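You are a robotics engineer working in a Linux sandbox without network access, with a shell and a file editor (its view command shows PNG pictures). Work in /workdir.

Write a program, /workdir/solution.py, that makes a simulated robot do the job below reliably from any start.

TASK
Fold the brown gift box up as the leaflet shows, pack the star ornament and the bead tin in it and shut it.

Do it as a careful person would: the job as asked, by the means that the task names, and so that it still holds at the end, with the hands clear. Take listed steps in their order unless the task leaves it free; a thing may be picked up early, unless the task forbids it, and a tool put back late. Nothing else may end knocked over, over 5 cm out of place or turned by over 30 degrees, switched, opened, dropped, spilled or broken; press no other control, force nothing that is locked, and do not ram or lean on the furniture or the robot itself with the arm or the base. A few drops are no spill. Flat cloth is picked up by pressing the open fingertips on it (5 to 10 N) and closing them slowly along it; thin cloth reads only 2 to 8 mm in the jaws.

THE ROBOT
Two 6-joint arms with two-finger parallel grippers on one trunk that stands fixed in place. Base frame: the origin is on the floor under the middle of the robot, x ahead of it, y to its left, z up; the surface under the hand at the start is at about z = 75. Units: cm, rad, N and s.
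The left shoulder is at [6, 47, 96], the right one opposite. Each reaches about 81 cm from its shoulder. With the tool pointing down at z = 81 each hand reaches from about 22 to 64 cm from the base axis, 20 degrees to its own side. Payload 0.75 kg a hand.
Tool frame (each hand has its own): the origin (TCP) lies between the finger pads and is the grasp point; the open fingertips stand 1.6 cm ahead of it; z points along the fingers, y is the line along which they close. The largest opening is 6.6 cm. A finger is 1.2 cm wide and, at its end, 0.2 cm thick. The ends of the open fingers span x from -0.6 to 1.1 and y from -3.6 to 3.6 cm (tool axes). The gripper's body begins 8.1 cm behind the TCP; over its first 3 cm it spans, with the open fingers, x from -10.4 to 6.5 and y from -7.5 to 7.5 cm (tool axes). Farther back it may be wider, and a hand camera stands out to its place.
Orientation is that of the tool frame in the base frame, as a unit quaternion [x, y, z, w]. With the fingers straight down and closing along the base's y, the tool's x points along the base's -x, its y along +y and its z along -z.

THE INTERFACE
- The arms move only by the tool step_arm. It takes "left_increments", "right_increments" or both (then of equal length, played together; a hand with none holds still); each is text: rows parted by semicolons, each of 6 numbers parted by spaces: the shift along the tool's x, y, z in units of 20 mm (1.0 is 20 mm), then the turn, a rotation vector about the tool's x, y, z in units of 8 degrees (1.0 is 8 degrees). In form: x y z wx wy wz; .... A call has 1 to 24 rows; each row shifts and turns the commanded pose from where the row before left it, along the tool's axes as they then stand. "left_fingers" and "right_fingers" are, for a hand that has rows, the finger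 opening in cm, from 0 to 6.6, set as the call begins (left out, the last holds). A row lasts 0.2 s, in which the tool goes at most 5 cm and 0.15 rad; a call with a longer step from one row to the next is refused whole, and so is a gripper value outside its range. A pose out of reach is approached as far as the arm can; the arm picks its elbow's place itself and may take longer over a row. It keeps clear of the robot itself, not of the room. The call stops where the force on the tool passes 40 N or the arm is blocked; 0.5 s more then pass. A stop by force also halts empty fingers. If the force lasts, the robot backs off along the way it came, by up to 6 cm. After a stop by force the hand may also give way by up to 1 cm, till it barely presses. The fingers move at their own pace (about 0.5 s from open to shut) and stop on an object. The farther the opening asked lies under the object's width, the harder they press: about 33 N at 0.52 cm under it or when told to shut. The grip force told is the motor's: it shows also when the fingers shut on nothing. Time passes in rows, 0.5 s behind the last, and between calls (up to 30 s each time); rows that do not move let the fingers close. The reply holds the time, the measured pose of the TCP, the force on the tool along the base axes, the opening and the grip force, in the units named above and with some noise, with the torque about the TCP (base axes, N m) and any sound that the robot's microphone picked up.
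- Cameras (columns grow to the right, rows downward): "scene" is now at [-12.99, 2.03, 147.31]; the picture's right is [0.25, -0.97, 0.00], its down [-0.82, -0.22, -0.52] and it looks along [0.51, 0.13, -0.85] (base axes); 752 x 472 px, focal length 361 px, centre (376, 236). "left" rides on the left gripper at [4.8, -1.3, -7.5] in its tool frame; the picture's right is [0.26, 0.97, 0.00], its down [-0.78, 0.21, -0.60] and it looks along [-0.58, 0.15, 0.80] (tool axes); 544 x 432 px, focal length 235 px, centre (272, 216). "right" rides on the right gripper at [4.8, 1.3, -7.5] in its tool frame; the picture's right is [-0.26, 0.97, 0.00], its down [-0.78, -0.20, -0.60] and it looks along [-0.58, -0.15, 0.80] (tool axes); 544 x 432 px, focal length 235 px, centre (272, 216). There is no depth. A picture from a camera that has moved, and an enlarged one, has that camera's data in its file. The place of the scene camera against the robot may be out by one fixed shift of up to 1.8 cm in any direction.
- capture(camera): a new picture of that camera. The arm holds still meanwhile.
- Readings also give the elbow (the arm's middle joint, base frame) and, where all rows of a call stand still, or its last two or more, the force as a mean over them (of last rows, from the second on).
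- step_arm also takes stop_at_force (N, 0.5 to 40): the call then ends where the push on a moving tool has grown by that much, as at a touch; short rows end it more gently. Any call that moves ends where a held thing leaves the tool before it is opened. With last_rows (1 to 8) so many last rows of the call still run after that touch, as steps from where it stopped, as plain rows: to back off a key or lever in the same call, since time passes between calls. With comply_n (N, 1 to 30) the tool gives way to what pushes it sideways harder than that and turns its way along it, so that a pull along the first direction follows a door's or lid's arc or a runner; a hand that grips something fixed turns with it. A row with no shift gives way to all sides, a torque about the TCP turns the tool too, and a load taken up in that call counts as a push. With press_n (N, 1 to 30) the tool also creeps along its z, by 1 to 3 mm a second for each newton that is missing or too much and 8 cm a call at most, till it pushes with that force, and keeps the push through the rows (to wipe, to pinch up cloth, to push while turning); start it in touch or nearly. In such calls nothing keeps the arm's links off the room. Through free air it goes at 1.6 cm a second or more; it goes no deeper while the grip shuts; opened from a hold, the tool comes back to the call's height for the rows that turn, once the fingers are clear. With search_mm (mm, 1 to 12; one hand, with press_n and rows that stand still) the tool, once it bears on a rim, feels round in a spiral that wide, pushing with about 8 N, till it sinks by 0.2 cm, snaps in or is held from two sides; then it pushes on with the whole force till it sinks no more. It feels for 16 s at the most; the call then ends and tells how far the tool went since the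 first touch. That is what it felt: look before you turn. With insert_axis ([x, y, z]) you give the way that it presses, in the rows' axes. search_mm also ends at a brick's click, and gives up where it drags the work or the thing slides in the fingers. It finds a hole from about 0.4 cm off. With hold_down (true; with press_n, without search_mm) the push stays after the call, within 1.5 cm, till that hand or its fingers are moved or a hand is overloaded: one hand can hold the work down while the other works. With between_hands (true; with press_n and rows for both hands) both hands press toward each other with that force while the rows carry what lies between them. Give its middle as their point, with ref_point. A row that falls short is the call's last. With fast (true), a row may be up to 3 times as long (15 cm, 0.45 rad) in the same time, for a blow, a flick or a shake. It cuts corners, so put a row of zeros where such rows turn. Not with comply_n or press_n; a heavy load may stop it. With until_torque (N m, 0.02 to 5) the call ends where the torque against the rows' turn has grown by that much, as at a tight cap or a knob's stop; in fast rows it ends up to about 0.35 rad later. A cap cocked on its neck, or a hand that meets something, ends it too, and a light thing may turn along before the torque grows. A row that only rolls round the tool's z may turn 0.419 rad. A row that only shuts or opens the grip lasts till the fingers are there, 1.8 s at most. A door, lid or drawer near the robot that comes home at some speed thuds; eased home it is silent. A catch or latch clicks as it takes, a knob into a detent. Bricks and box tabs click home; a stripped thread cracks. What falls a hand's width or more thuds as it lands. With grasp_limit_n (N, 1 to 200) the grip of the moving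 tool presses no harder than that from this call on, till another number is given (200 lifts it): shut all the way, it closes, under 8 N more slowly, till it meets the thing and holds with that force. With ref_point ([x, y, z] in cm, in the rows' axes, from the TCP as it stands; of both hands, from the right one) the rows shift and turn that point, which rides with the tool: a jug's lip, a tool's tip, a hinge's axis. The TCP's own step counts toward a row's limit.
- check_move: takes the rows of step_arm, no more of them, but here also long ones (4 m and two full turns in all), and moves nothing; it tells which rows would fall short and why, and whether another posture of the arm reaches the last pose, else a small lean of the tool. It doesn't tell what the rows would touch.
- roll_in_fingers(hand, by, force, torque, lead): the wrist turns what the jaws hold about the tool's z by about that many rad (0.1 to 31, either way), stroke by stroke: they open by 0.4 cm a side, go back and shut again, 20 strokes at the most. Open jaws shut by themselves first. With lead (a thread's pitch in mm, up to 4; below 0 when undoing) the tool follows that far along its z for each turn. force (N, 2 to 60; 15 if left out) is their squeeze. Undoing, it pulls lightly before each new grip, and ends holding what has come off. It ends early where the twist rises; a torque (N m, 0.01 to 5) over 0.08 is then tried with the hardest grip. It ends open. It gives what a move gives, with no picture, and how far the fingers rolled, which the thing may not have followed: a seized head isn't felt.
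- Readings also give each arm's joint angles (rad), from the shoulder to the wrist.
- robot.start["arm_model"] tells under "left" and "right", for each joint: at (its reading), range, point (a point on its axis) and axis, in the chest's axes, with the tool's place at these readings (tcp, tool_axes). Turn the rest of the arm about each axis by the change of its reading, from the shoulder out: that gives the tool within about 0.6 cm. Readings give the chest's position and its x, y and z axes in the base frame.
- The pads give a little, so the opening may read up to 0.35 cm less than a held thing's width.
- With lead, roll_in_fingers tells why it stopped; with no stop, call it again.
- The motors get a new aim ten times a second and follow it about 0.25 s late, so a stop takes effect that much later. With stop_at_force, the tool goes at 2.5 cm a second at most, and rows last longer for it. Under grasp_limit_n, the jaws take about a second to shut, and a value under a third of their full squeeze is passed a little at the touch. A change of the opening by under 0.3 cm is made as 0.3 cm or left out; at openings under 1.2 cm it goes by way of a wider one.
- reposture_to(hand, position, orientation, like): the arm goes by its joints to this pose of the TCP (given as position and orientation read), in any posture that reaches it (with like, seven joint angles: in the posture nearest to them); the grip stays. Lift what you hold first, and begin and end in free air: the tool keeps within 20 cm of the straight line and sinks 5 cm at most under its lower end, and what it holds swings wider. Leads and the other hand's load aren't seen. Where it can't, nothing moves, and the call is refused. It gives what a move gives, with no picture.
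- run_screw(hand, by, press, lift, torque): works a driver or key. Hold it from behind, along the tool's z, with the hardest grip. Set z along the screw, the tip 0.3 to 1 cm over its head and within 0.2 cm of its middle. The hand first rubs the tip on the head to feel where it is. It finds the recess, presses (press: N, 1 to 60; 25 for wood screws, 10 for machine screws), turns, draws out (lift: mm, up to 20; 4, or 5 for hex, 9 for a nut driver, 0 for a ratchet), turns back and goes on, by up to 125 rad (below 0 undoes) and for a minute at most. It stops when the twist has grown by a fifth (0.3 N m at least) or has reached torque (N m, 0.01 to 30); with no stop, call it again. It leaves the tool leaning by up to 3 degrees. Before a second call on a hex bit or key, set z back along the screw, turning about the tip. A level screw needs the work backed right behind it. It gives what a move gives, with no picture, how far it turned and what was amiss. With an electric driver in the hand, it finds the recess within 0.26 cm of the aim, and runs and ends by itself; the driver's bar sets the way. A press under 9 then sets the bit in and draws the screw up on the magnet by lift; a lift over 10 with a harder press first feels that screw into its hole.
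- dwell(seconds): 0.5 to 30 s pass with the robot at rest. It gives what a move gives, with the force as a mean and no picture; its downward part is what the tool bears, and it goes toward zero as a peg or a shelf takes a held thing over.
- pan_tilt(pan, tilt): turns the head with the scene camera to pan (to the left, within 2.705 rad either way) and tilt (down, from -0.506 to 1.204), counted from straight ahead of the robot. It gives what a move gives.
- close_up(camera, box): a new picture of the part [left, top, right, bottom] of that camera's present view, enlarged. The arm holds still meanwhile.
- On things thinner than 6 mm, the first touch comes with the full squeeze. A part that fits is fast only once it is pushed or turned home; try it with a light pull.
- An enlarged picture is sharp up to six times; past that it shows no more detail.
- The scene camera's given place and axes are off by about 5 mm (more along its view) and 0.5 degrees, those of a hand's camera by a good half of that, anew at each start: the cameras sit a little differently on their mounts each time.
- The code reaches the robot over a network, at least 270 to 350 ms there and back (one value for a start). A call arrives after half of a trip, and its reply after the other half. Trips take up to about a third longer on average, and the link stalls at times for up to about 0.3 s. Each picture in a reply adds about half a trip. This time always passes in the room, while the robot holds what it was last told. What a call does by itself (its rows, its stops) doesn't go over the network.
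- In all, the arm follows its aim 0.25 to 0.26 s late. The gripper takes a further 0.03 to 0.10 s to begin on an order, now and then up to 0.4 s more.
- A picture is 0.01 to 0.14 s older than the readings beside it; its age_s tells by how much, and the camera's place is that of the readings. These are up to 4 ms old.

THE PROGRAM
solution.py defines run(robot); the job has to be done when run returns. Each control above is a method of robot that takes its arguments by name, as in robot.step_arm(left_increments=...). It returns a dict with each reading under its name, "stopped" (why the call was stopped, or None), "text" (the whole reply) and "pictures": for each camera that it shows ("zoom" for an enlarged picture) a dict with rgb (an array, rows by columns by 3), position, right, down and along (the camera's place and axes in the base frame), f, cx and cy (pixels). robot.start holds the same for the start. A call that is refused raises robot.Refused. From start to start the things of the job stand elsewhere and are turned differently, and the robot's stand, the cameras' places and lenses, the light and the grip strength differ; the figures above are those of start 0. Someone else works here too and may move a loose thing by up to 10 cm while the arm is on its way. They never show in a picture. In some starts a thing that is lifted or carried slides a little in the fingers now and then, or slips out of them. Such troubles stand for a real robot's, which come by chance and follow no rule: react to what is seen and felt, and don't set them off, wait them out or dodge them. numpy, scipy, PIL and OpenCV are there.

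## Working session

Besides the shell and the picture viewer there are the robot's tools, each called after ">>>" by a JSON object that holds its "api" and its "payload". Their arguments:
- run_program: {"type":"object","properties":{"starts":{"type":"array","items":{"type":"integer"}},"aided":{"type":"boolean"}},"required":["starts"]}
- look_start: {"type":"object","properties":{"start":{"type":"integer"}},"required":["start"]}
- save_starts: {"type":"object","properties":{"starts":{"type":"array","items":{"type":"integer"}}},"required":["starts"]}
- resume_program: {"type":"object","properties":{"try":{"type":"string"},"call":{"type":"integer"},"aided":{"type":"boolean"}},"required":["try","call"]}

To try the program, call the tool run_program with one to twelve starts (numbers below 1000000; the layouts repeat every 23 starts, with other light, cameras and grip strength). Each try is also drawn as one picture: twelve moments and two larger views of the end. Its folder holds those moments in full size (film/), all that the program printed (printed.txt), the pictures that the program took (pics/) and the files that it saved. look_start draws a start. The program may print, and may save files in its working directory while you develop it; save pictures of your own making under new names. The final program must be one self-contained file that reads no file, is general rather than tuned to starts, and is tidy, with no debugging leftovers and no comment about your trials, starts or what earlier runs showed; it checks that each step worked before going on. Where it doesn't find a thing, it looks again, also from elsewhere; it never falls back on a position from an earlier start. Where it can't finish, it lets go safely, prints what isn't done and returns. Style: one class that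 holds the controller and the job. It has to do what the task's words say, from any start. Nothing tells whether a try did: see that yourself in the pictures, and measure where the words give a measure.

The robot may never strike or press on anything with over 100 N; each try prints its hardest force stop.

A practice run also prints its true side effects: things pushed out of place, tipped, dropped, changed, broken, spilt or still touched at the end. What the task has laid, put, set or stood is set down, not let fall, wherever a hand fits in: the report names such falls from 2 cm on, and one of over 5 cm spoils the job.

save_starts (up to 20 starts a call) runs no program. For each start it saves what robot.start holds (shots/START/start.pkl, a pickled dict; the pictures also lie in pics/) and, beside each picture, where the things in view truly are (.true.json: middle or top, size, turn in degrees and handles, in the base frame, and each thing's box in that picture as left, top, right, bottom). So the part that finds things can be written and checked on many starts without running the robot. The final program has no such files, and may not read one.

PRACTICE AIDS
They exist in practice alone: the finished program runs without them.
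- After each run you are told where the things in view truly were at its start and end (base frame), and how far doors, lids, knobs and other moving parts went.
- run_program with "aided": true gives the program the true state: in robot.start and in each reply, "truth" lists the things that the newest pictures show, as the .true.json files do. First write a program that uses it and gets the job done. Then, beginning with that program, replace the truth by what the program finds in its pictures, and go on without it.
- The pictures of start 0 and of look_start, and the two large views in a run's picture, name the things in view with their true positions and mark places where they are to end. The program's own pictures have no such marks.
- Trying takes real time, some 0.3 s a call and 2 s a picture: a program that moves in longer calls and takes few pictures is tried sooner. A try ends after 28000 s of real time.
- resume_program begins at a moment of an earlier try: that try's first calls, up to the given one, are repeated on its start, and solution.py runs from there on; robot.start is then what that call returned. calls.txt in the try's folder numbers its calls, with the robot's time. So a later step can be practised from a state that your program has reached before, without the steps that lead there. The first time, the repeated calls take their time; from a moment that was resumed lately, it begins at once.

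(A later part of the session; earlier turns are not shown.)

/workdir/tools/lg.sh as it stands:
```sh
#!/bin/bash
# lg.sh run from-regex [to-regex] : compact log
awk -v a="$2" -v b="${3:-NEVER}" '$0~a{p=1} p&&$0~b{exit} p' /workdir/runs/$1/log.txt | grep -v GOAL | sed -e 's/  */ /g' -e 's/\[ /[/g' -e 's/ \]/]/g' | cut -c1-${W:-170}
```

```bash
cd /workdir; cat src/b_stages.py
```

```text
# ---------------------------------------------------------------------------- the things to pack

BOARD_HEIGHT, THING_HEIGHT = .6, 1.7


def ring(radius, count, phase=0., height=THING_HEIGHT):
    angles = phase + np.arange(count) * 360 / count
    return np.stack([radius * cos(angles), radius * sin(angles), np.full(count, height)], -1)


def marks(on, off):
    """Points that show a thing's colour and points that do not, with their weights."""
    on, off = np.vstack(on), np.vstack(off)
    return np.vstack([on, off]), np.r_[np.full(len(on), 1 / len(on)), np.full(len(off), -1 / len(off))]


# A point of the star lies on its x axis, and the jaws take it by two notches, `middle` from its centre.
# The tin has one look with its label up and one with it down. `seat` is a thing's place in the box.
THINGS = {
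    'star ornament': Record(
        colour='silver', twist=36, turns=np.arange(0, 360, 72), middle=-.8, width=(2.7, 5.2), seat=(-3.3, -.2),
        looks=[marks([ring(2.4, 5), ring(1.9, 5, -9), ring(1.9, 5, 9), ring(1.2, 5, 36), ring(.6, 5)],
                     [ring(1.9, 5, 36), ring(2.4, 5, -16), ring(2.4, 5, 16), ring(3.2, 10), ring(2.7, 5, 36)])]),
    'bead tin': Record(
        colour='red', twist=0, turns=np.arange(0, 180, 20), middle=0., width=(4.1, 5.2), seat=(3.3, -.2),
        looks=[marks([ring(1.85, 16), ring(2.2, 16, 11)], [ring(1.3, 16), ring(2.7, 16, 11)]),
               marks([ring(.9, 12), ring(2.2, 16), ring(2.2, 16, 11, .2)], [ring(2.9, 16, 0, .85), ring(3.4, 16, 11, .85)])]),
}

# ---------------------------------------------------------------------------- the hands' paths
#
# A path function gives tip frames. Its `way` holds the free choices (where along an edge, how far to
# lean), as single numbers when the path is run and as arrays when the planner weighs all of them.

CREASES = {'right side': rz(90) @ shift(y=7.65), 'left side': rz(-90) @ shift(y=7.65), 'inner': shift(y=13.5)}
LENGTHS = {'right side': 5.12, 'left side': 5.12, 'inner': 5.32}
ROLLED, COVER, BACK_EARS = ('front', 'top', 'inner'), ('back', 'lid', 'flap'), ('right back ear', 'left back ear')
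EAR_BEND, WING_BEND, SIDE_BEND = 148, 158, 141
CURL = [(0, 8, 37), (0, 14, 46), (0, 18, 58), (0, 19, 72), (0, 19, 87)]
RAISE = [(12, 15, 79), (24, 15, 67), (36, 15, 55), (48, 15, 43)]
# The front, top and inner angles, the tool's lean, the jaws' opening, the push inward and downward.
ROLL = [(50, 3, 52, 45, 5.6, 0, 0), (68, 12, 52, 42, 5.2, 2, 0), (82, 16, 58, 34, 4.6, 2, 1), (86, 20, 70, 24, 4.4, 1, 2),
        (88, 20, 86, 15, 4., 1, 2), (88, 20, 103, 9, 3.2, 0, 3), (88, 22, 119, 4, 2.4, 0, 3),
        (89, 28, 128, 0, 1.8, 0, 2), (90, 40, 126, 0, 1.3, 0, 2), (90, 55, 125, 0, .9, 0, 0)]
# The tilt of the whole box, then the back, lid and flap angles.
TILT = 25
ERECT = [(0, back, 8, -7) for back in np.linspace(45, 91, 24)]
CREASE_LID = [(0, 85, 22, 0), (0, 72, 45, 0), (0, 66, 55, 0), (0, 52, 28, 0)]
FOLD_FLAP = [(0, 41, 11, 30), (0, 39, 8, 60), (0, 36, 3, 90), (0, 33, 0, 120)]
LIFT_LID = [(0, 40, 4, 95), (0, 52, 8, 75), (0, 66, 10, 66)]
# The back and lid angles, how far up the lid the finger bears, the hand's slope and its push.
SWING = [(62, 12, 8.5, 23, 1.5), (68, 18, 4.6, 24, 2), (80, 18, 3.8, 24, 3), (90, 18, 3.8, 24, 4), (91, 28, 3.8, 23, 6),
         (91, 40, 3.8, 30, 6), (91, 50, 3.7, 35, 5), (91, 60, 3.7, 40, 5)]
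SWING_JAWS, TUCK_JAWS, TUCK_BEND, TUCK_SLOPE = 5.4, 3.4, 102, 50


def down(force):
    return np.array([0., 0., -force])


def face(angle):
    """The normal of a panel that has risen by this much from the front of the box; negative angles are for its back."""
    return np.array([0., -sin(angle), cos(angle)])


def pointing(lean, finger=0.):
    """Fingers down, the hand leaning toward x; the origin is at the finger that stands at y = `finger`."""
    return ry(lean) @ DOWN @ shift(y=-finger)


def back_off(tip, distance):
    return tip @ shift(z=-distance)


def above(tip, height):
    return shift(z=height) @ tip


def astride(name, way, across, height, roll=0., finger=0.):
    """The jaws square to a crease of the flat card, one finger `across` beyond it."""
    corner = shift(z=TIP_HALF_WIDTH * np.abs(sin(way.lean)))
    return CREASES[name] @ shift(way.along, across, height) @ rx(roll) @ corner @ pointing(way.lean, finger)


def clasp(name, shape, along, out, lean, skew=0.):
    """The jaws on both faces of a panel."""
    return panel_frame(name, shape) @ shift(along, out) @ rx(skew - 90) @ pointing(lean)


def side_grip(name, way, angle, out=3.):
    return clasp(name, {name: angle}, way.along, out, way.lean, min(0, 133 - angle))


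def ear_grip(name, way, angle, side=86.):
    """The jaws come down on an ear as if its side stood nearly upright, which it then will."""
    ear = PANELS[name]
    tip, upright = (clasp(name, {name: angle, ear.parent: slope}, 2.9 * ear.end, 3.4, ear.end * (90 + way.lean))
                    for slope in (side, max(side, 86)))
    return shift(*(tip - upright)[..., :3, 3].T) @ upright


def inner_grip(way, angles):
    shape = dict(zip(ROLLED, angles))
    return clasp('inner', shape, way.along, 3.2, way.lean, max(0, 45 - sum(angles)))


def front_push(way, angle, out=4.4):
    return panel_frame('front', {'front': angle}) @ shift(way.along, out, -.25) @ rx(-angle - 45) @ pointing(way.lean)


def rolling(way, front, top, inner, lean, opening, *_):
    """The inner finger on the inner wall, the outer one in front of the front wall."""
    contact = panel_frame('inner', dict(front=front, top=top, inner=inner)) @ shift(way.along, 3.2, -CARD / 2)
    return contact @ rx(-front - top - inner - lean) @ pointing(way.lean, -opening / 2)


def over_ears(way, shape):
    """The open jaws on the sloping corners of both back ears."""
    corners = []
    for side in ('left', 'right'):
        name = f'{side} back ear'
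        slope = np.linspace((3.9 * PANELS[name].end, 5.7, 0), (4.9 * PANELS[name].end, 3.78, 0), 40)
        slope = apply(panel_frame(name, shape), slope)
        corners.append(slope[np.abs(np.abs(slope[:, 0]) - 3.4).argmin()])
    return shift(*np.mean(corners, 0)) @ rx(way.lean) @ rz(90) @ DOWN


def finger_on(way):
    """Shut fingers on a spot of the flat card, the hand leaning toward a heading and spun about its axis."""
    return shift(way.x, way.y, CARD) @ rz(way.heading) @ ry(way.lean) @ rz(way.spin - way.heading) @ DOWN


def front_grip(way, height=2.):
    return back_off(shift(way.along, 7.82, 2) @ pointing(way.lean), height - 2)


def tilted(tilt):
    """The box tipped up on its front edge."""
    return shift(y=8.3) @ rx(-tilt) @ shift(y=-8.3)


def lowering(back=0., lid=0., flap=0.):
    """The box sinks back from its tilt while the flap stays up, which begins to raise the back wall."""
    tilt = max(0, TILT - back - .8 * lid)
    return [(tilt * (1 - k), back - 2 + (47 - back) * k, lid + (8 - lid) * min(1, 3 * k), flap - (7 + flap) * min(1, 4 * k))
            for k in np.linspace(0, 1, 24)]


def flap_grip(way, tilt, back, lid, flap):
    return tilted(tilt) @ clasp('flap', dict(back=back, lid=lid, flap=flap), way.along, 1.8, way.lean)


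def flap_folding(shape):
    """The angles by which the flap is folded in from where it stands, while the lid is drawn open."""
    ahead = [angles for angles in FOLD_FLAP if angles[3] > min(shape['flap'], 90) + 8]
    return [*np.linspace((0, *(shape[name] for name in COVER)), ahead[0], 1 + int((shape['back'] + shape['lid']) / 30 + 1)), *ahead[1:]]


def wing_grip(name, way, shape, angle):
    end = PANELS[name].end
    return clasp(name, {**shape, name: angle}, 11.5 * end, 3.25, end * (90 - way.lean))


def thing_grip(thing, way):
    """In the frame of the thing."""
    reach = (.6 - TIP_HALF_WIDTH * np.abs(sin(way.lean))) / cos(way.lean)
    return rz(way.turn) @ shift(thing.middle, 0, .95) @ pointing(way.lean) @ shift(z=reach)


def seated(thing, way, seat, height=0.):
    return shift(*seat, CARD + height) @ rz(way.heading - way.turn) @ thing_grip(thing, way)


def ferry(thing, way, place, seat, shape):
    """From over a thing's place to over its seat, keeping low till the box is near."""
    parts = np.linspace(0, 1, int(np.linalg.norm(seat - place[:2]) / 2) + 2)
    spots, rim = place[:2] + parts[:, None] * (seat - place[:2]), rim_points(shape)
    in_the_way = (cdist(spots, rim[:, :2]) < 5.5) & (np.abs(place[:2]).max() > 6)
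    heights = np.maximum.accumulate((in_the_way * (rim[:, 2] + 1.5)).max(1, initial=3.5))
    swing = (way.heading - way.turn - place[2] + 180) % 360 - 180
    return [shift(*spot, height) @ rz(place[2] + part * swing) @ thing_grip(thing, way)
            for part, spot, height in zip(parts, spots, heights)]


def top_press(way):
    return shift(way.along, 7.53, 5.6) @ ry(way.lean) @ rz(way.spin) @ DOWN


def front_press(way):
    return shift(way.along, 7.6, 5.55) @ rz(way.heading) @ rx(-50) @ DOWN


def lid_push(way, back, lid, out, slope, *_, gap=0.):
    """The upper finger on the lid, the lower one behind the back wall."""
    contact = panel_frame('lid', dict(back=back, lid=lid)) @ shift(0, out, -CARD / 2 - gap)
    return shift(*contact[:3, 3]) @ rx(90 - slope) @ pointing(way.lean, SWING_JAWS / 2)


def tucking(way, name, lid, flap, out, slope=TUCK_SLOPE, gap=0.):
    """The lower finger on the flap, or the upper one on the lid."""
    contact = panel_frame(name, dict(back=90, lid=lid, flap=flap)) @ shift(0, out, -CARD / 2 - gap)
    finger = TUCK_JAWS / 2 if name == 'flap' else -TUCK_JAWS / 2
    return shift(*contact[:3, 3]) @ rx(slope - 90) @ pointing(way.lean, finger)


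def tuck_force(lid, flap, out, rest):
    """The push that bends the flap from its rest; it aims at the lid's hinge, so that the lid stays."""
    frame = panel_frame('flap', dict(back=90, lid=lid, flap=flap))
    aim = unit(panel_frame('lid', dict(back=90))[:3, 3] - apply(frame, [(0, out, 0)])[0])
    return aim * .42 * max(0, flap - rest) / out / (aim @ frame[:3, 2])


# ---------------------------------------------------------------------------- the stages of the job


def task(path, cost, shape=None, touched=(), opening=1., slack=.5, room=.9, **choices):
    """One hand's part in a stage: the tool frames of every way to do it, and what each costs by itself.

    The hand should keep `room` from a box of this `shape`, and `slack` of its reach in reserve.
    """
    choices['flip'] = (0, 180)
    values = grid(*choices.values())
    ways = Record(**dict(zip(choices, values.T)))
    tools = np.stack([tip @ rz(ways.flip) @ TIP_TO_TOOL for tip in path(ways)], 1)
    costs = cost(ways) + shortfall((apply(tools, BODY[:, :3])[..., 2] - BODY[:, 3]).min((1, 2)) - .5, 2.5)
    if shape is not None:
        balls = hand_balls(opening)[:-2]
        gap = clearance(apply(tools, balls[:, :3]), balls[:, 3], panel_blocks(shape, but=touched)).min(-1)
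        costs += 3 * np.maximum(0, room - gap) + 10 * (gap < room - 1.2)
    return Record(names=list(choices), values=values, tools=tools, costs=costs, opening=opening, slack=slack)


def way_of(task, lead, option):
    return Record(hand=HANDS[lead], index=(lead, option), **dict(zip(task.names, task.values[option])))


def plain(way):
    return np.abs(way.lean) / 25 + np.abs(getattr(way, 'along', 0)) / 12


def leans(limit, step=10):
    return np.arange(-limit, limit + 1, step)


def pressing(shape, xs, ys):
    return task(lambda way: [back_off(finger_on(way), 3), finger_on(way)],
                lambda way: (way.lean / 35) ** 2 + np.abs(way.x) / 30, shape, ('base',), 0, 1, 1.6,
                x=xs, y=ys, lean=(4, 20, 34, 46), heading=range(0, 360, 45), spin=(0, 45, 90, 135))


def pressing_top(along):
    return task(lambda way: [above(top_press(way), 3), top_press(way)], lambda way: (way.lean / 24) ** 2 + np.abs(way.along) / 30,
                opening=0, slack=2.5, along=along, lean=leans(36, 12), spin=(45, 90, 135))


def holding_front(tilt=0):
    return task(lambda way: [front_grip(way, 6.5), front_grip(way), tilted(tilt) @ front_grip(way)], plain,
                along=(-4, 0, 4), lean=leans(40))


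def carrying(name, angle):
    return task(lambda way: [back_off(side_grip(name, way, angle), 4.6), side_grip(name, way, angle)], plain,
                along=(-3, 0, 3), lean=leans(40, 20))


def fetching(thing, pose, seat=None, shape=None):
    """Take a thing that lies at a pose in the box frame and, if a seat is given, set it down there."""
    def path(way):
        grip = pose @ thing_grip(thing, way)
        onward = ferry(thing, way, place_of(pose), seat, shape) + [seated(thing, way, seat)] if shape else []
        return [back_off(grip, 7), grip] + onward

    return task(path, plain, shape, ('base',), 5.8, room=1.5, turn=thing.turns, lean=leans(30), heading=range(0, 360, 30))


def ear_task(name, shape):
    return task(lambda way: [back_off(ear_grip(name, way, shape.get(name, 0), 78), 4.6)]
                + [ear_grip(name, way, angle) for angle in np.linspace(shape.get(name, 0), EAR_BEND, 7)]
                + [back_off(ear_grip(name, way, 86), 4)], plain, lean=leans(24, 6))


def wing_task(name, shape):
    return task(lambda way: [back_off(wing_grip(name, way, shape, shape.get(name, 0)), 4)]
                + [wing_grip(name, way, shape, angle) for angle in np.linspace(shape.get(name, 0), WING_BEND, 7)]
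                + [back_off(wing_grip(name, way, shape, 90), 4)], lambda way: np.abs(way.lean - 24) / 12,
                shape, (name, 'flap', 'lid'), lean=(14, 19, 24, 30, 36))


def flap_task(shape):
    def path(way):
        grips = [flap_grip(way, *angles) for angles in flap_folding(shape) + LIFT_LID[-1:]]
        return [back_off(grips[0], 5), *grips, back_off(flap_grip(way, 0, 44, 12, 68), 4)]

    return task(path, plain, {**shape, 'back': 35, 'lid': 5}, ('flap',), .3, along=(-4, -2, 0, 2, 4), lean=leans(40, 8))


def pinch_task(name, along, lean):
    return task(lambda way: [astride(name, way, 2, 5)] + [astride(name, way, -.5, .3, roll, -2.8) for roll in (-8, 20, 40)],
                lambda way: (way.lean / 16) ** 2 + np.abs(way.along) / 12, opening=6, slack=1.2, along=along, lean=lean)


def job_stages():
    """The stages in their order, each with the shape that the box then has and the tasks of the hands.

    One hand leads with the first task. The other does the second meanwhile, and a third once the first has ended.
    A spare stage is only done if something has gone amiss.
    """
    stages, shape = {}, {}

    def add(key, *tasks, then=None, spare=False):
        stages[key] = Record(shape=dict(shape), tasks=list(tasks), spare=spare, failures=[])
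        shape.update(then or {})

    for name in ('right side', 'left side'):
        choices = dict(along=(-6, -3, 0, 3, 6), lean=leans(30, 7.5))
        add(('pinch', name), pinch_task(name, **choices), then={name: 80})
        add(('bend', name), task(lambda way: [back_off(side_grip(name, way, 72), 4.6)]
                                 + [side_grip(name, way, angle, 2.5) for angle in np.linspace(72, SIDE_BEND, 5)], plain, **choices))
    for name in BACK_EARS:
        add(('ear', name), ear_task(name, shape), pressing(shape, (-3, 3), (5, 11, 17)), then={name: 85})
    add(('pinch', 'inner'), pinch_task('inner', (-1.2, 0, 1.2), leans(30, 7.5)), then=dict(top=3, inner=30))
    for name in ('right front ear', 'left front ear'):
        add(('ear', name), ear_task(name, shape), pressing(shape, (-3, 3), (-22, -15, -2, 11)), then={name: 85})
    choices = dict(along=(-1, 0, 1), lean=leans(40, 8))
    add(('curl',), task(lambda way: [back_off(inner_grip(way, CURL[0]), 4.4)] + [inner_grip(way, k) for k in CURL[:3]], plain, **choices),
        then=dict(top=18, inner=58))
    add(('raise',), task(lambda way: [inner_grip(way, k) for k in (CURL[2], CURL[-1], RAISE[1], RAISE[-1])], plain, **choices),
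        pressing(shape, (-3, 0, 3), (-3.5, -1)), then=dict(front=26, top=3, inner=52))
    add(('push',), task(lambda way: [front_push(way, 15, 8)] + [front_push(way, angle) for angle in (15, 50, 86)], plain,
                        along=(-4, 0, 4), lean=leans(40)),
        pressing(shape, (-3, 0, 3), (-3.5, -1)), then=dict(front=49))
    for name in BACK_EARS:
        add(('ear meanwhile', name), ear_task(name, shape), pressing(shape, (-3, 0, 3), (0, 2.5)), spare=True)
    add(('roll',), task(lambda way: [shift(y=2.5) @ rolling(way, *ROLL[0])] + [rolling(way, *k) for k in ROLL[1::2]]
                        + [above(rolling(way, *ROLL[-1]), -1)], plain,
                        {**shape, 'right side': 90, 'left side': 90}, (*ROLLED, 'right front ear', 'left front ear'), 3,
                        along=(-5, -2.5, 0, 2.5, 5), lean=leans(40)),
        task(lambda way: [above(over_ears(way, shape), 3), over_ears(way, shape)], plain, opening=WIDE, slack=1.5,
             lean=(-10, 0, 10, 20, 30)),
        pressing_top((-6, -4, 4, 6)),
        then={'front': 90, 'top': 90, 'inner': 90, 'right side': 90, 'left side': 90})
    add(('press',), pressing_top((-3, 0, 3)), spare=True)
    for name in BACK_EARS:
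        add(('ear again', name), ear_task(name, shape), holding_front(), spare=True)
    add(('back',), task(lambda way: [back_off(flap_grip(way, *lowering()[0]), 7)]
                        + [flap_grip(way, *k) for k in lowering()[::7] + ERECT[11::12] + CREASE_LID[1:]], plain,
                        along=(-3, 0, 3), lean=leans(40)),
        holding_front(TILT), then=dict(back=40, lid=10))
    for name in ('right wing', 'left wing'):
        add(('wing', name), wing_task(name, shape), holding_front(), then={name: 90})
    add(('flap',), flap_task({**shape, 'flap': -9}), holding_front(), then=dict(back=39, lid=13, flap=65))
    for name, thing in THINGS.items():
        add(('seat', name), task(lambda way: [seated(thing, way, thing.seat, height) for height in (0, 6.5)], plain, shape,
                                 ('base',), 5.8, room=1.5, turn=(0,), lean=leans(30), heading=range(0, 360, 30)))
    add(('shut',), task(lambda way: [back_off(lid_push(way, 37, 13, 11.5, 18, gap=1.2), 2.5)] + [lid_push(way, *k) for k in SWING[1::2]], plain,
                        opening=SWING_JAWS, lean=leans(40)),
        task(lambda way: [top_press(way), front_press(way), shift(0, 4, 7) @ front_press(way)],
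             lambda way: np.abs(way.heading) / 25, opening=0, along=(0,), lean=(0,), heading=leans(30, 15), spin=(-60, 60)),
        task(lambda way: [back_off(tucking(way, 'flap', 50, 65, 2.3), 3), tucking(way, 'flap', 50, TUCK_BEND, 2.3),
                          tucking(way, 'flap', 80, TUCK_BEND, 2.5), tucking(way, 'lid', 81, 0, 12.9, 75),
                          tucking(way, 'lid', 90, 0, 12.7, 90)], plain, opening=TUCK_JAWS, lean=leans(30)))
    return stages
```

```bash
cd /workdir; W=220 tools/lg.sh 095_start243 "BEGIN shut" | cut -c1-260 | tail -80
```

```text
[675 1520s] BEGIN shut [35.6 -10.4 6.2] cost 3.0 ['right 0 0', 'left 0 0 0 60 0', 'left -30 0']
[675 1520s] bear left 0.0 0.0 0.0 60.0 0.0
[679 1529s] fit 73 ls 0s true [35.2 -10.4 6.] perr [0.4 0. 0.1] | 
[681 1533s] move l op 0.00/19 r0.1 tip [0.01 7.41 6.32] miss [0. 0.1 -0.1] F [3 -8 -1]
[682 1535s] move l op 0.00/19 r0.1 tip [0.03 7.57 4.95] miss [0. 0.2 -0.6] F [3 -6 29]
[684 1540s] move l op 0.00/19 r0.1 tip [0.22 7.41 6.84] miss [0.2 0.1 -0.3] F [0 0 -1]
[686 1544s] move l op 0.00/19 r-50.0 tip [-0.04 7.68 6.08] miss [-0. 0.1 -0.3] F [-3 3 2]
[687 1546s] move l op 0.00/19 r-50.5 tip [0.04 7.56 6.85] miss [0. -0. 0.5] F [1 -3 -3]
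[688 1547s] move l op 0.00/19 r-50.0 tip [-0.07 7.7 6.04] miss [-0.1 0.1 -0.3] F [-1 1 1]
[689 1548s] move l op 0.00/18 r-49.2 tip [-0.19 8.03 4.86] miss [-0.2 0.4 -0.7] F [0 -1 9]
[691 1553s] fit 74 r 0s true [35.2 -10.4 6.] perr [0.4 0.3 0.4] | 
[693 1556s] move l op 0.00/19 r-49.2 tip [-0.24 7.83 4.86] miss [-0.2 0.4 -0.7] F [1 -1 9] r op 5.43/0 r64.2 tip [0.15 -20.3 10.01] miss [0.1 -0. -0.1] F [3 0 -2]
[694 1557s] move l op 0.00/18 r-49.2 tip [-0.24 7.83 4.86] miss [-0.2 0.4 -0.7] F [1 -1 9] r op 5.43/0 r64.0 tip [0. -20.32 9.97] miss [0. -0. -0.1] F [2 0 -3]
[695 1558s] move l op 0.00/19 r-49.2 tip [-0.24 7.83 4.86] miss [-0.2 0.4 -0.7] F [0 -2 9] r op 5.43/0 r64.1 tip [0.16 -19.66 10.33] miss [0.2 -0. -0.2] F [2 -1 -2]
[696 1561s] move l op 0.00/19 r-49.2 tip [-0.24 7.84 4.86] miss [-0.2 0.5 -0.7] F [0 -1 9] r op 5.43/0 r66.6 tip [-0.11 -13.96 10.22] miss [-0.1 0.1 -0.1] F [1 0 2]
[697 1564s] move l op 0.00/19 r-49.2 tip [-0.24 7.84 4.86] miss [-0.2 0.5 -0.7] F [1 -1 9] r op 5.43/0 r65.9 tip [-0.1 -11.58 6.93] miss [-0.1 0.1 -0.1] F [-2 -1 2]
[698 1565s] move l op 0.00/18 r-49.2 tip [-0.24 7.84 4.86] miss [-0.2 0.5 -0.7] F [1 -1 9] r op 5.43/0 r65.9 tip [-0.11 -9.61 6.31] miss [-0.1 0.1 -0.2] F [-2 -1 3]
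[699 1567s] move l op 0.00/19 r-49.2 tip [-0.24 7.84 4.86] miss [-0.2 0.5 -0.7] F [0 -2 10] r op 5.45/0 r65.4 tip [-0.16 -8.05 6.18] miss [-0.2 0.2 -0.3] F [-2 -1 2]
[700 1568s] move l op 0.00/19 r-49.2 tip [-0.24 7.85 4.86] miss [-0.2 0.5 -0.7] F [2 0 9] r op 5.50/2 r66.1 tip [-0.19 -7.3 5.66] miss [-0.2 0.1 -0.5] F [-3 -5 4]
[701 1569s] move l op 0.00/19 r-49.2 tip [-0.24 7.85 4.86] miss [-0.2 0.5 -0.7] F [0 -1 11] r op 5.43/0 r59.3 tip [-0.21 -7.13 5.3] miss [-0.2 -0.1 -0.6] F [-1 -2 -1]
[702 1570s] move l op 0.00/19 r-49.2 tip [-0.24 7.85 4.86] miss [-0.2 0.5 -0.7] F [1 -1 9] r op 5.43/0 r54.2 tip [-0.15 -7. 5.11] miss [-0.2 -0.2 -0.4] F [-2 -3 -1]
[703 1572s] move l op 0.00/19 r-49.2 tip [-0.24 7.86 4.86] miss [-0.2 0.5 -0.7] F [0 -1 10] r op 5.46/1 r49.5 tip [-0.17 -6.82 4.68] miss [-0.2 -0.2 -0.4] F [-2 -2 0]
[704 1573s] move l op 0.00/20 r-49.2 tip [-0.24 7.86 4.86] miss [-0.2 0.5 -0.7] F [1 -2 10] r op 5.50/2 r49.2 tip [-0.2 -6.86 4.67] miss [-0.2 -0.2 -0.4] F [0 -1 3]
[706 1575s] lying shut left True 0.37 of 46 [35.2 -10.4 6.] 0
[707 1575s] lying shut scene True 0.56 of 69 [35.2 -10.4 6.] 0
[708 1579s] move r op 5.45/0 r49.1 tip [-0.18 -6.92 4.68] miss [-0.2 -0.3 -0.4] F [-2 -1 1]
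[709 1582s] move r op 5.46/1 r49.3 tip [-0.08 -6.88 4.88] miss [-0.1 -0.2 -0.2] F [-1 0 3]
[710 1582s] lying shut left False 0.29 of 34 [35.2 -10.2 6.] 0
[711 1582s] lying shut scene True 0.77 of 73 [35.2 -10.2 6.] 0
[712 1588s] move r op 5.43/0 r64.3 tip [0.01 -19.91 10.] miss [0. 0.2 -0.2] F [-1 1 -3]
[712 1588s] TROUBLE shut the lid the box has come away with the finger @ ['shut', 'lift_off']
[719 1601s] fit 75 s 3s true [35. -7.9 7.] perr [0.4 0. 0.1] | back=49(-1) lid=37(+1)
[720 1601s] BEGIN flap [35.4 -7.9 7.1] cost 27.8 ['right 0 24 0', 'left 4 10 0']
[720 1601s] TROUBLE shut the lid the left arm cannot reach that far @ ['shut', 'fold_flap', 'hold_front', 'take', 'reach', 'travel']
[721 1601s] fit 76 s 0s true [35. -7.9 7.] perr [0.4 0.1 0.1] | 
[722 1601s] BEGIN flap [35.4 -7.8 7.1] cost 29.5 ['right -2 24 0', 'left 4 10 0']
[722 1601s] TROUBLE shut the lid the left arm cannot reach that far @ ['shut', 'fold_flap', 'hold_front', 'take', 'reach', 'travel']
[723 1601s] fit 77 s 0s true [35. -7.9 7.] perr [0.4 0.1 0.1] | 
[724 1601s] BEGIN flap [35.4 -7.8 7.1] cost 31.4 ['right 0 24 0', 'left 4 10 0']
[724 1601s] TROUBLE shut the lid the left arm cannot reach that far @ ['shut', 'fold_flap', 'hold_front', 'take', 'reach', 'travel']
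[725 1601s] fit 78 s 0s true [35. -7.9 7.] perr [0.4 0.1 0.1] | 
[726 1601s] BEGIN flap [35.4 -7.8 7.1] cost 32.8 ['right 2 16 0', 'left 4 10 0']
[726 1601s] TROUBLE shut the lid the left arm cannot reach that far @ ['shut', 'fold_flap', 'hold_front', 'take', 'reach', 'travel']
[727 1601s] fit 79 s 0s true [35. -7.9 7.] perr [0.4 0.1 0.1] | 
[728 1601s] BEGIN flap [35.4 -7.8 7.1] cost 34.5 ['right 2 24 180', 'left 4 10 0']
[728 1601s] bear right 0.0 0.0 45.0 0.0
[731 1631s] fit 80 rs 0s true [35. -7.9 7.] perr [0.4 0.1 0.1] | 
[733 1636s] move r op 0.00/18 r-1.0 tip [-0. 7.43 5.19] miss [-0. -0.3 -0.4] F [4 5 33]
[735 1640s] move r op 0.00/19 r-1.1 tip [-0.02 7.5 6.45] miss [-0. -0.2 -0.7] F [0 -1 -2]
[737 1648s] TROUBLE shut the lid the left arm cannot reach that far @ ['shut', 'fold_flap', 'hold_front', 'take', 'reach', 'travel']
[738 1648s] fit 81 s 0s true [35. -7.9 7.] perr [0.4 0. 0.1] | 
[739 1648s] TROUBLE shut the lid the left arm cannot reach that far @ ['shut', 'fold_flap', 'begin', 'begin', 'move_box', 'hold_front', 'take', 'reach', 'travel']
[740 1648s] fit 82 s 0s true [35. -7.9 7.] perr [0.4 0.1 0.1] | 
[740 1648s] END real 1329
```

```bash
cd /workdir; cat devrun.py; cat exp.py | head -80; ls runs/095_start243 | head -50; grep -n "BARRED" src/a_geometry.py | head
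```

```text
"""Development wrapper: logs, checkpoints, and (aided) repairs the estimate from the truth."""
import sys,os,pickle,time,copy,traceback; sys.path.insert(0,'/workdir')
from final import *
np.set_printoptions(precision=1,suppress=True,linewidth=220)
TN={'front':'front wall','top':'wall top','inner':'inner wall','back':'back wall','flap':'lid flap','right wing':'right lid wing','left wing':'left lid wing'}
SHORT=dict(zip(NAMES,'base front top inner back lid flap Rs Rf Rb Rw Ls Lf Lb Lw'.split()))
def parse(truths):
    T={}
    for t in truths:
        for k in t or (): T[k['name']]=k
    ang={n:T['brown gift box '+TN.get(n,n)]['now'] for n in NAMES[1:] if 'brown gift box '+TN.get(n,n) in T}
    b=T.get('brown gift box'); place=None
    if b: place=np.array([*b['centre'][:2],b['yaw']%360-180])
    return Record(angles=ang,place=place,tilt=b and b.get('tilt'),things={n:T[n] for n in THINGS if n in T},raw=T)
class Dev(GiftBoxJob):
    REPAIR=True; STOP=None; DETAIL=(); LOUD=False
    def __init__(s,robot):
        super().__init__(robot); s.calls=0; s.nfit=0; s.t0=time.time(); s.known={}; s.step=''; s.last_truth=robot.start.get('truth')
    def say(s,*a,quiet=False):
        for f in [open('log.txt','a')]+[sys.stdout]*(not quiet and s.LOUD): print('[%d %.0fs]'%(s.calls,s.reply['time_s']),*a,flush=True,file=f)
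    def hands(s): return ' '.join('%s op %.2f/%.0f r%.1f tip %s miss %s F %s'%(h[0],s.opening(h),s.reply[h+'_grasp_force'],np.degrees(np.arcsin(s.tip(h,True)[2,1])),np.array2string(s.tip(h,True)[:3,3],precision=2),(s.tip(h,True)-s.tip(h))[:3,3],np.round(s.box()[:3,:3].T@s.reply[h+'_ft_force']).astype(int)) for h in s.engaged)
    def attempt(s,aim,action,*a):
        def f():
            try: action(*a)
            except RuntimeError as e: s.say('TROUBLE',aim,e,'@',[l.name for l in traceback.extract_tb(e.__traceback__)][2:],quiet=True); raise
        return super().attempt(aim,f)
    def call(s,control,**a):
        s.calls+=1; r=super().call(control,**a)
        if r.get('pictures'): s.last_pic=next(iter(r['pictures'].values())); s.last_truth=r.get('truth')
        extra=[l for l in r['text'].split('\n') if l and not l.startswith(('time_s','left_','right_','chest','head pan','left joints','right joints','stops so far'))]
        if extra and control in('step_arm','dwell'): s.say('TEXT',' | '.join(extra)[:110])
        return r
    def snap(s,camera,around=None):
        v=super().snap(camera,around); v.raw=s.last_pic; v.truth=s.last_truth; return v
    def allowed(s,*a):
        s.calls+=1; ok=super().allowed(*a)
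        if not ok: s.say('route refused')
        return ok
    def pause(s,seconds):
        super().pause(seconds); s.peek('held')
    def peek(s,tag,force=False):
        if not(force or any(d in s.step for d in s.DETAIL)): return
        h=s.engaged[-1] if s.engaged else 'left'; v=s.snap(h); T=parse([v.truth]); s.npeek=getattr(s,'npeek',0)+1
        cv2.imwrite('p%03d.png'%s.npeek,v.raw['rgb'][...,::-1])
        s.say('peek',s.npeek,tag,T.place,T.tilt,' '.join('%s=%.0f'%(SHORT[n],a) for n,a in T.angles.items() if abs(a-s.known.get(n,0))>1.5),'|',s.hands(),quiet=True)
        s.known.update({n:a for n,a in T.angles.items() if abs(a-s.known.get(n,0))>1.5})
    def send(s,*a,**o):
        super().send(*a,**o)
        if s.engaged and not s.free:
            if any(d+'!' in s.DETAIL for d in s.step.split()): s.peek('go',True)
            else: s.say('  move',s.hands(),quiet=True)
    free=False
    def play(s,rows,jaws,free=False,**o):
        s.free=free
        try: super().play(rows,jaws,free,**o)
        finally: s.free=False
    def settle(s,*a,**k):
        d,s.DETAIL=s.DETAIL,()
        try: super().settle(*a,**k)
        finally: s.DETAIL=d
    def refit(s,views,searching=False):
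        released=searching
        s.nfit+=1; T=parse([v.truth for v in sorted(views,key=lambda v:v.camera)])
        rec=dict(state=s.state.copy(),spread=s.spread.copy(),unsure=dict(s.unsure),mat=s.mat,clutter=s.clutter,mount={h:s.arms[h].mount for h in HANDS},engaged=list(s.engaged),
                 views=[dict(camera=v.camera,joints=getattr(v,'joints',None),truth=v.truth,pic={k:(cv2.imencode('.png',x)[1] if k=='rgb' else x) for k,x in v.raw.items()}) for v in views],step=s.step,known=dict(s.known),released=released)
        t=time.time(); super().refit(views,released); t=time.time()-t; note=''
        if T.place is not None or T.angles:
            s.known.update(T.angles); err={n:s.angle(n)-x for n,x in T.angles.items()}; perr=s.state[PLACE]-T.place if T.place is not None else np.zeros(3)
            bad={n:e for n,e in err.items() if abs(e)>2.5 and n!='top' and not(n=='inner' and abs(e+err.get('top',0))<3)}
            note='true %s perr %s %s | '%(T.place,perr,'TILT%s'%T.tilt if T.tilt else '')+' '.join('%s=%.0f(%+.0f)'%(SHORT[n],T.angles[n],err[n]) for n in T.angles if n in rec['unsure'] or n in bad)
            if s.REPAIR and released and (max(map(abs,bad.values()),default=0)>5 or np.abs(perr/(.7,.7,2)).max()>1):
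                note+=' REPAIRED'; s.state,s.spread=rec['state'].copy(),rec['spread'].copy()
                if T.place is not None: s.state[PLACE]=T.place
                s.state[ANGLES]=[s.known.get(n,s.angle(n)) for n in NAMES[1:]]
                s.spread[:17]=0; s.spread[:,:17]=0; s.doubt(slice(0,17),[.05]*3+[.3]*14)
                s.spread=inverse(s.fit(views,np.ones(len(NAMES),bool),(.8,.5,.35,.25,.18,.14)))
        else: note='est %s '%s.state[PLACE]+' '.join('%s=%.0f'%(SHORT[n],s.angle(n)) for n in NAMES if n in rec['unsure'])
        rec['after']=s.state.copy(); pickle.dump(rec,open('fit%03d.pkl'%s.nfit,'wb'))
        s.say('fit',s.nfit,''.join(v.camera[0] for v in views),'%.0fs'%t,note)
    FORCE=0
    def shows_lying(s,camera,reach):
        old=s.agreement; got=[]
        def spy(view,shape,panels,par=.3):
            a,b=old(view,shape,panels,0),old(view,shape,panels,1); got.append('%.2f of %.0f'%(a/max(1,a-b),a-b)); return old(view,shape,panels,par)
        s.agreement=spy
        try: r=super().shows_lying(camera,reach)
        finally: del s.agreement
        if s.step=='shut' and camera!='scene' and r and not s.FORCE: s.shows_lying('scene',.25)
        b=parse([s.last_truth]); s.say('lying',s.step,camera,r,*got,b.place,b.tilt)
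        if s.step=='shut' and s.FORCE: s.FORCE-=1; return False
        return r
    def begin(s,key,extra=0.,**k):
        ways=super().begin(key,extra,**k); s.step=' '.join(key)
        s.say('BEGIN',s.step,s.state[PLACE],'cost %.1f'%s.choose(key,extra)[1],[' '.join('%s'%v if k=='hand' else '%g'%v for k,v in vars(w).items() if k!='index') for w in ways]); return ways
    def bear_on(s,way,*a):
        s.say('bear',' '.join('%s'%v for k,v in vars(way).items() if k!='index')); super().bear_on(way,*a)
    def pick_up(s,name,way):
        s.say('pick',' '.join('%s'%v for k,v in vars(way).items() if k!='index')); return super().pick_up(name,way)
    def haul(s,hand,*a):
        p=s.state[PLACE].copy(); super().haul(hand,*a); s.say('haul',hand,p,'->',s.state[PLACE])
    def find_thing(s,name,view,*a):
        f=super().find_thing(name,view,*a); T=parse([view.truth]).things.get(name); s.nthing=getattr(s,'nthing',0)+1
        cv2.imwrite('t%02d.png'%s.nthing,view.raw['rgb'][...,::-1])
        s.say('thing',s.nthing,name,view.camera,f and (f.place,f.height,round(float(f.score),2)),T and (T['centre'],T['yaw'],T['tilt'])); return f
    def checkpoint(s):
        st={k:v for k,v in s.__dict__.items() if k not in('robot','stages','reply','last_pic','head','places')}
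        st['head']=Record(camera='scene',pose=s.head.pose,focus=s.head.focus,centre=s.head.centre,size=s.head.size)
        st['reply']={k:v for k,v in s.reply.items() if k!='pictures'}; st['goal']=s.goal_index
        pickle.dump(st,open('ck%d.pkl'%s.calls,'wb'))
    def insist(s,goal,lack,step,tries):
        s.goal_index=[g[0] for g in s.goals()].index(goal)
        if s.goal_index<getattr(s,'first_goal',0): return True
        if s.STOP and s.STOP in goal: return False
        def logged():
            s.checkpoint(); s.say('GOAL',goal,'lack %.0f'%lack(),'real %.0f'%(time.time()-s.t0)); step()
        return super().insist(goal,lack,logged,min(tries,getattr(s,'TRIES',99)))
    def look_round(s):
        if not getattr(s,'resume',None): return super().look_round()
        st=pickle.load(open(s.resume,'rb')); s.first_goal=st.pop('goal'); st.pop('t0'); [st.pop(k,None) for k in list(st) if k.isupper() or k in('resume','first_goal')]; s.__dict__.update(st); s.unsure={}
        for a in s.arms.values(): a.__dict__.setdefault('holding',False)
        s.plan()
def launch(robot,**o):
    d=Dev(robot); d.__dict__.update(o)
    try: d.run()
    except Exception: traceback.print_exc(file=sys.stdout)
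    d.LOUD=True; d.say('END real %.0f'%(time.time()-d.t0))
import sys; sys.path.insert(0,'/workdir')
from devrun import *
def revive(robot,ck,fit=None):
    s=Dev(robot); s.REPAIR=False; s.LOUD=True; st=pickle.load(open(ck,'rb')); st.pop('goal'); st.pop('t0'); st.pop('reply')
    [st.pop(k,None) for k in list(st) if k.isupper()]; s.__dict__.update(st); s.reply={**robot.start}
    if fit:
        r=pickle.load(open(fit,'rb')); s.state,s.spread=r['after'],r['spread']
    for h in HANDS:
        s.forget_command(h); s.arms[h].command=s.compensate(h,s.arms[h].aim,np.zeros(3))
    return s
def ratio(s,v,panels=EVERY_PANEL):
    f=s.edges(v,s.shape(),panels,.12); n=(f.size*f.open).sum(); return '%.2f of %.0f'%((f.size*f.open*f.strength).sum()/max(1,n),n)
def look(s,h,tag):
    v=s.snap(h); T=parse([v.truth]); s.npeek=getattr(s,'npeek',0)+1; cv2.imwrite('p%03d.png'%s.npeek,v.raw['rgb'][...,::-1])
    b=T.raw.get('brown gift box'); s.say('look',s.npeek,tag,b and (b['centre'],b['tilt']),' '.join('%s=%.0f'%(SHORT[n],a) for n,a in T.angles.items() if abs(a)>2),'|',s.hands()); return v
calls.txt
ck105.pkl
ck13.pkl
ck131.pkl
ck159.pkl
ck177.pkl
ck196.pkl
ck237.pkl
ck265.pkl
ck290.pkl
ck32.pkl
ck332.pkl
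ck357.pkl
ck422.pkl
ck460.pkl
ck503.pkl
ck51.pkl
ck530.pkl
ck586.pkl
ck614.pkl
ck643.pkl
ck67.pkl
ck675.pkl
ck719.pkl
ck721.pkl
ck723.pkl
ck725.pkl
ck727.pkl
ck738.pkl
ck85.pkl
film
film.png
fit001.pkl
fit002.pkl
fit003.pkl
fit004.pkl
fit005.pkl
fit006.pkl
fit007.pkl
fit008.pkl
fit009.pkl
fit010.pkl
fit011.pkl
fit012.pkl
fit013.pkl
fit014.pkl
fit015.pkl
fit016.pkl
fit017.pkl
fit018.pkl
19:BARRED = 20  # the cost of what cannot be done
113:    return 3 * np.clip(1 - value / wanted, 0, 1) ** 2 + np.where(value < 0, BARRED - 10 * value / wanted, 0)
```

```bash
cd /workdir; W=220 tools/lg.sh 095_start242 "BEGIN shut" | cut -c1-260 | grep -v " move " | tail -50; tail -30 runs/095_start242/printed.txt
```

```text
[711 1560s] BEGIN shut [41.2 7.1 7.5] cost 0.3 ['right 0 0', 'left 0 0 0 -60 0', 'left 0 0']
[711 1560s] bear left 0.0 0.0 0.0 -60.0 0.0
[714 1565s] fit 79 ls 0s true [41.3 7. 7.] perr [-0.1 0.1 0.6] | 
[726 1590s] fit 80 r 0s true [41.3 7.1 8.] perr [-0.2 0.1 -0.5] | 
[742 1613s] lying shut left False 0.22 of 31 [41.4 7.2 8.] 0
[743 1613s] lying shut scene True 0.81 of 73 [41.4 7.2 8.] 0
[746 1620s] lying shut left False 0.18 of 31 [41.4 7.2 8.] 0
[747 1620s] lying shut scene True 0.76 of 77 [41.4 7.2 8.] 0
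[748 1626s] TROUBLE shut the lid the box has come away with the finger @ ['shut', 'lift_off']
[755 1639s] fit 81 s 4s true [41.2 9.1 7.] perr [-0.2 -0. 0.3] | 
[759 1652s] fit 82 ls 0s true [41.2 9.1 7.] perr [-0.2 -0. 0.3] | 
[766 1664s] haul left [41. 9.1 7.3] -> [39.5 -1.5 37.5]
[771 1674s] fit 83 sl 0s true [39.8 -1.6 38.] perr [-0.1 0.1 -0.4] | 
[771 1674s] BEGIN flap [39.7 -1.5 37.6] cost 2.0 ['right 2 16 0', 'left 4 10 0']
[774 1680s] fit 84 ls 0s true [39.8 -1.6 38.] perr [-0.1 0.2 -0.3] | 
[783 1698s] fit 85 r 0s true [39.8 -1.7 37.] perr [-0. 0.2 0.2] | 
[801 1739s] fit 86 slr 16s true [39.6 -1.9 37.] perr [-0.1 0.1 0.2] | back=30(+2) lid=30(-4) flap=65(+27)
[805 1757s] fit 87 ls 0s true [39.6 -1.9 37.] perr [-0.1 0.1 0.2] | flap=65(+26)
[809 1766s] haul left [39.5 -1.8 37.2] -> [47.5 7.5 0.]
[813 1774s] fit 88 sl 0s true [47.2 7. -1.] perr [-0.1 0.1 0.4] | flap=65(+25) Rb=86(+3)
[813 1774s] BEGIN shut [47.1 7.1 -0.6] cost 1.1 ['right -10 180', 'left 0 0 0 -60 0', 'left 0 0']
[813 1774s] bear left 0.0 0.0 0.0 -60.0 0.0
[816 1780s] fit 89 ls 0s true [47.2 7. -1.] perr [-0.2 0. 0.5] | Rb=86(+4)
[830 1808s] fit 90 r 0s true [47.2 7. -1.] perr [-0.1 -0. 0.6] | flap=65(+26)
[845 1830s] lying shut left False 0.06 of 30 [47.2 7. -1.] 0
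[846 1830s] lying shut scene True 0.76 of 98 [47.2 7. -1.] 0
[849 1834s] fit 91 ls 1s true [47.2 7. -1.] perr [-0.1 0.1 0.5] | lid=67(-0) flap=65(+27) Lb=90(-3)
[893 1905s] fit 92 s 4s true [47.1 8.5 -1.] perr [-0.1 0.1 0.4] | flap=-4(-0)
[898 1918s] TROUBLE shut the lid the box has moved @ ['shut', 'fold_flap', 'begin', 'begin', 'move_box', 'hold_front', 'take', 'reach']
[902 1925s] fit 93 s 0s true [47.9 6.9 0.] perr [-0.1 -2.8 -0.1] | Rf=90(+5)
[902 1925s] fit 94 s 10s true [47.9 6.9 0.] perr [-0.1 -2.8 -0.1] | front=89(-39) top=91(-1) inner=88(-50) Rf=90(+6)
[902 1925s] END real 1611
Trying to pack the star ornament: it has moved.
Trying to shut the lid: the box has come away with the finger.
Trying to shut the lid: the box has moved.
The box is folded, packed and shut.
[902 1925s] END real 1611
```

```bash
cd /workdir; W=260 tools/lg.sh 095_start242 "^.849" | cut -c1-260 | tail -60
```

```text
[849 1834s] fit 91 ls 1s true [47.2 7. -1.] perr [-0.1 0.1 0.5] | lid=67(-0) flap=65(+27) Lb=90(-3)
[851 1838s] move r op 5.41/0 r49.6 tip [-0.28 -6.86 4.62] miss [-0.3 -0.2 -0.5] F [-1 -1 3] l op 3.39/0 r-40.2 tip [-0.19 6.19 10.69] miss [-0.2 -0.3 -0.] F [4 -2 0]
[852 1839s] move r op 5.41/1 r49.6 tip [-0.28 -6.86 4.61] miss [-0.3 -0.2 -0.5] F [0 -1 4] l op 3.39/0 r-40.1 tip [-0.09 6.35 10.63] miss [-0.1 -0.1 -0.1] F [3 -2 -2]
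[853 1840s] move r op 5.41/1 r49.6 tip [-0.28 -6.86 4.61] miss [-0.3 -0.2 -0.5] F [0 -1 4] l op 3.39/0 r-40.0 tip [-0.21 6.38 10.61] miss [-0.2 -0.1 -0.1] F [-1 -2 -2]
[854 1842s] move r op 5.41/1 r49.1 tip [-0.29 -6.94 4.48] miss [-0.3 -0.3 -0.6] F [-3 -4 3] l op 3.42/1 r-39.8 tip [0.1 5.8 10.21] miss [0.1 0.3 -0.1] F [-4 4 1]
[855 1843s] move r op 5.41/2 r49.3 tip [-0.19 -6.84 4.27] miss [-0.2 -0.4 -0.8] F [-4 -6 6] l op 3.46/2 r-39.6 tip [0.4 5.53 9.99] miss [0.4 0.8 -0.3] F [-4 7 0]
[856 1844s] move r op 5.41/0 r49.3 tip [-0.05 -6.8 4.23] miss [-0.1 -0.5 -0.9] F [-5 -8 8] l op 3.46/1 r-39.2 tip [0.69 5.44 9.77] miss [0.7 1.4 -0.4] F [-4 9 1]
[857 1845s] move r op 5.41/0 r49.4 tip [0.03 -6.74 4.31] miss [0. -0.5 -0.8] F [-1 -5 4] l op 3.46/2 r-39.3 tip [0.73 5.21 9.78] miss [0.7 1.3 -0.4] F [-3 8 2]
[858 1846s] move r op 5.41/1 r49.4 tip [0.05 -6.77 4.31] miss [0. -0.6 -0.8] F [-2 -5 5] l op 3.46/2 r-39.4 tip [0.81 5.13 9.81] miss [0.8 1.2 -0.4] F [-4 9 2]
[859 1848s] move r op 5.41/0 r49.2 tip [0.09 -6.82 4.29] miss [0.1 -0.6 -0.8] F [-2 -4 2] l op 3.39/0 r-40.4 tip [0.87 5.16 9.68] miss [0.9 1.1 0.4] F [-1 8 12]
[860 1849s] move r op 5.41/1 r49.2 tip [0.1 -6.83 4.29] miss [0.1 -0.6 -0.8] F [-1 -4 3] l op 3.39/0 r-40.4 tip [0.88 5.16 9.68] miss [0.9 1.1 0.4] F [-1 7 12]
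[861 1850s] move r op 5.41/1 r49.2 tip [0.11 -6.84 4.29] miss [0.1 -0.6 -0.8] F [0 -4 3] l op 3.36/0 r-40.4 tip [0.89 5.16 9.67] miss [0.9 1.1 0.4] F [0 7 12]
[862 1851s] move r op 5.41/1 r49.2 tip [0.15 -6.91 4.26] miss [0.1 -0.7 -0.9] F [0 -5 3] l op 3.33/0 r-41.2 tip [0.98 5.1 9.65] miss [1. 0.8 1.5] F [-5 11 21]
[863 1852s] move r op 5.41/2 r49.2 tip [0.17 -6.92 4.26] miss [0.2 -0.7 -0.9] F [-1 -5 3] l op 3.36/0 r-41.2 tip [1. 5.09 9.64] miss [1. 0.8 1.5] F [-6 10 17]
[864 1853s] move r op 5.41/2 r49.2 tip [0.2 -6.95 4.26] miss [0.2 -0.7 -0.9] F [0 -5 4] l op 3.33/0 r-41.2 tip [1.06 5.05 9.62] miss [1.1 0.8 1.5] F [-4 10 17]
[865 1855s] move r op 5.44/2 r49.2 tip [0.29 -7.03 4.25] miss [0.3 -0.8 -0.9] F [-1 -6 5] l op 3.33/0 r-42.1 tip [1.22 4.98 9.59] miss [1.2 0.6 2.4] F [-6 14 25]
[866 1856s] move r op 5.44/2 r49.2 tip [0.36 -7.11 4.24] miss [0.4 -0.9 -0.9] F [-1 -6 3] l op 3.30/0 r-42.4 tip [1.36 4.95 9.61] miss [1.4 0.6 3.1] F [-9 16 29]
[867 1857s] move r op 5.41/1 r49.1 tip [0.4 -7.15 4.2] miss [0.4 -0.9 -0.9] F [1 -4 3] l op 3.39/0 r-40.7 tip [1.34 5.52 7.23] miss [1.3 1.1 0.7] F [1 7 8]
[868 1858s] move r op 5.41/1 r49.1 tip [0.39 -7.15 4.19] miss [0.4 -0.9 -0.9] F [1 -3 3] l op 3.39/0 r-40.7 tip [1.34 5.51 7.22] miss [1.3 1.1 0.7] F [0 6 9]
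[869 1860s] move r op 5.41/0 r49.1 tip [0.36 -7.12 4.16] miss [0.4 -0.9 -1.] F [-1 -4 3] l op 3.42/1 r-39.7 tip [0.48 5.01 8.91] miss [0.5 0.9 -0.3] F [1 3 -2]
[870 1861s] move r op 5.41/1 r48.8 tip [-0.16 -6.56 3.93] miss [-0.2 -0.5 -1.2] F [-2 -4 4] l op 3.39/0 r-39.5 tip [-0.58 3.58 8.96] miss [-0.6 -0.1 -0.3] F [-3 2 1]
[871 1863s] move r op 5.41/0 r49.1 tip [-0.41 -6.57 3.92] miss [-0.4 -0.3 -1.2] F [4 3 -1] l op 3.39/0 r-39.7 tip [-0.43 4.01 8.97] miss [-0.4 -0.2 -0.3] F [4 -2 -1]
[872 1864s] move r op 5.38/0 r49.2 tip [-0.59 -6.63 3.81] miss [-0.6 -0.3 -1.3] F [2 1 -1] l op 3.39/0 r-40.1 tip [-0.45 4.48 7.94] miss [-0.4 -0.3 -0.2] F [0 0 2]
[873 1865s] move r op 5.38/0 r48.7 tip [-0.7 -6.7 3.66] miss [-0.7 -0.3 -1.5] F [-1 -1 -1] l op 3.36/0 r-40.2 tip [-0.4 4.41 7.34] miss [-0.4 -0.5 0.1] F [-1 0 7]
[874 1867s] move r op 5.38/0 r48.7 tip [-0.7 -6.7 3.67] miss [-0.7 -0.2 -1.4] F [1 0 -1] l op 3.33/0 r-40.6 tip [-0.4 4.34 7.02] miss [-0.4 -0.8 0.5] F [0 -1 7]
[875 1869s] move r op 5.38/0 r48.5 tip [-0.8 -6.74 3.62] miss [-0.8 -0.2 -1.5] F [-1 0 0] l op 3.39/0 r-39.9 tip [-0.56 4.61 8.87] miss [-0.6 -0.5 -0.4] F [0 0 -2]
[876 1870s] move r op 5.38/0 r48.8 tip [-0.68 -6.6 3.83] miss [-0.7 -0.2 -1.3] F [-2 -3 2] l op 3.39/0 r-39.7 tip [-0.22 4.49 8.79] miss [-0.2 -0.2 -0.5] F [-3 2 1]
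[877 1871s] move r op 5.38/1 r48.9 tip [-0.67 -6.56 3.89] miss [-0.7 -0.2 -1.2] F [-2 -3 2] l op 3.39/0 r-39.7 tip [-0.15 4.26 8.77] miss [-0.1 -0.2 -0.5] F [-5 2 0]
[878 1872s] move r op 5.41/1 r48.9 tip [-0.64 -6.56 3.89] miss [-0.6 -0.2 -1.2] F [-1 -1 0] l op 3.39/0 r-39.6 tip [-0.18 4.26 8.76] miss [-0.2 -0.1 -0.5] F [-2 1 1]
[879 1874s] move r op 5.38/0 r48.6 tip [-0.64 -6.6 3.84] miss [-0.6 -0.3 -1.3] F [-1 -1 1] l op 3.39/0 r-40.0 tip [-0.37 4.33 7.72] miss [-0.4 -0.2 -0.4] F [1 0 2]
[880 1875s] move r op 5.38/0 r48.6 tip [-0.64 -6.59 3.85] miss [-0.6 -0.3 -1.3] F [-2 -2 0] l op 3.36/0 r-40.2 tip [-0.35 4.19 7.14] miss [-0.4 -0.4 -0.1] F [-1 0 6]
[881 1876s] move r op 5.38/0 r49.0 tip [-0.55 -6.53 3.92] miss [-0.5 -0.2 -1.2] F [2 1 0] l op 3.36/0 r-40.5 tip [-0.36 4.19 6.79] miss [-0.4 -0.5 0.3] F [-1 2 7]
[882 1879s] move r op 5.38/0 r48.7 tip [-0.66 -7.01 3.71] miss [-0.7 -0.4 -1.4] F [4 4 -3] l op 3.39/0 r-14.6 tip [-0.29 6.47 6.48] miss [-0.3 0.2 -0.5] F [-5 1 0]
[883 1883s] move r op 5.38/0 r48.7 tip [-0.66 -7.05 3.76] miss [-0.7 -0.4 -1.4] F [3 3 -3] l op 3.36/0 r0.5 tip [-0. 6.49 5.32] miss [-0. 0.2 -0.1] F [0 1 10]
[885 1890s] move r op 5.38/0 r60.2 tip [0.14 -19.84 10.44] miss [0.1 0.1 0.2] F [3 2 -4]
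[893 1905s] fit 92 s 4s true [47.1 8.5 -1.] perr [-0.1 0.1 0.4] | flap=-4(-0)
[898 1918s] TROUBLE shut the lid the box has moved @ ['shut', 'fold_flap', 'begin', 'begin', 'move_box', 'hold_front', 'take', 'reach']
[902 1925s] fit 93 s 0s true [47.9 6.9 0.] perr [-0.1 -2.8 -0.1] | Rf=90(+5)
[902 1925s] fit 94 s 10s true [47.9 6.9 0.] perr [-0.1 -2.8 -0.1] | front=89(-39) top=91(-1) inner=88(-50) Rf=90(+6)
[902 1925s] END real 1611
```

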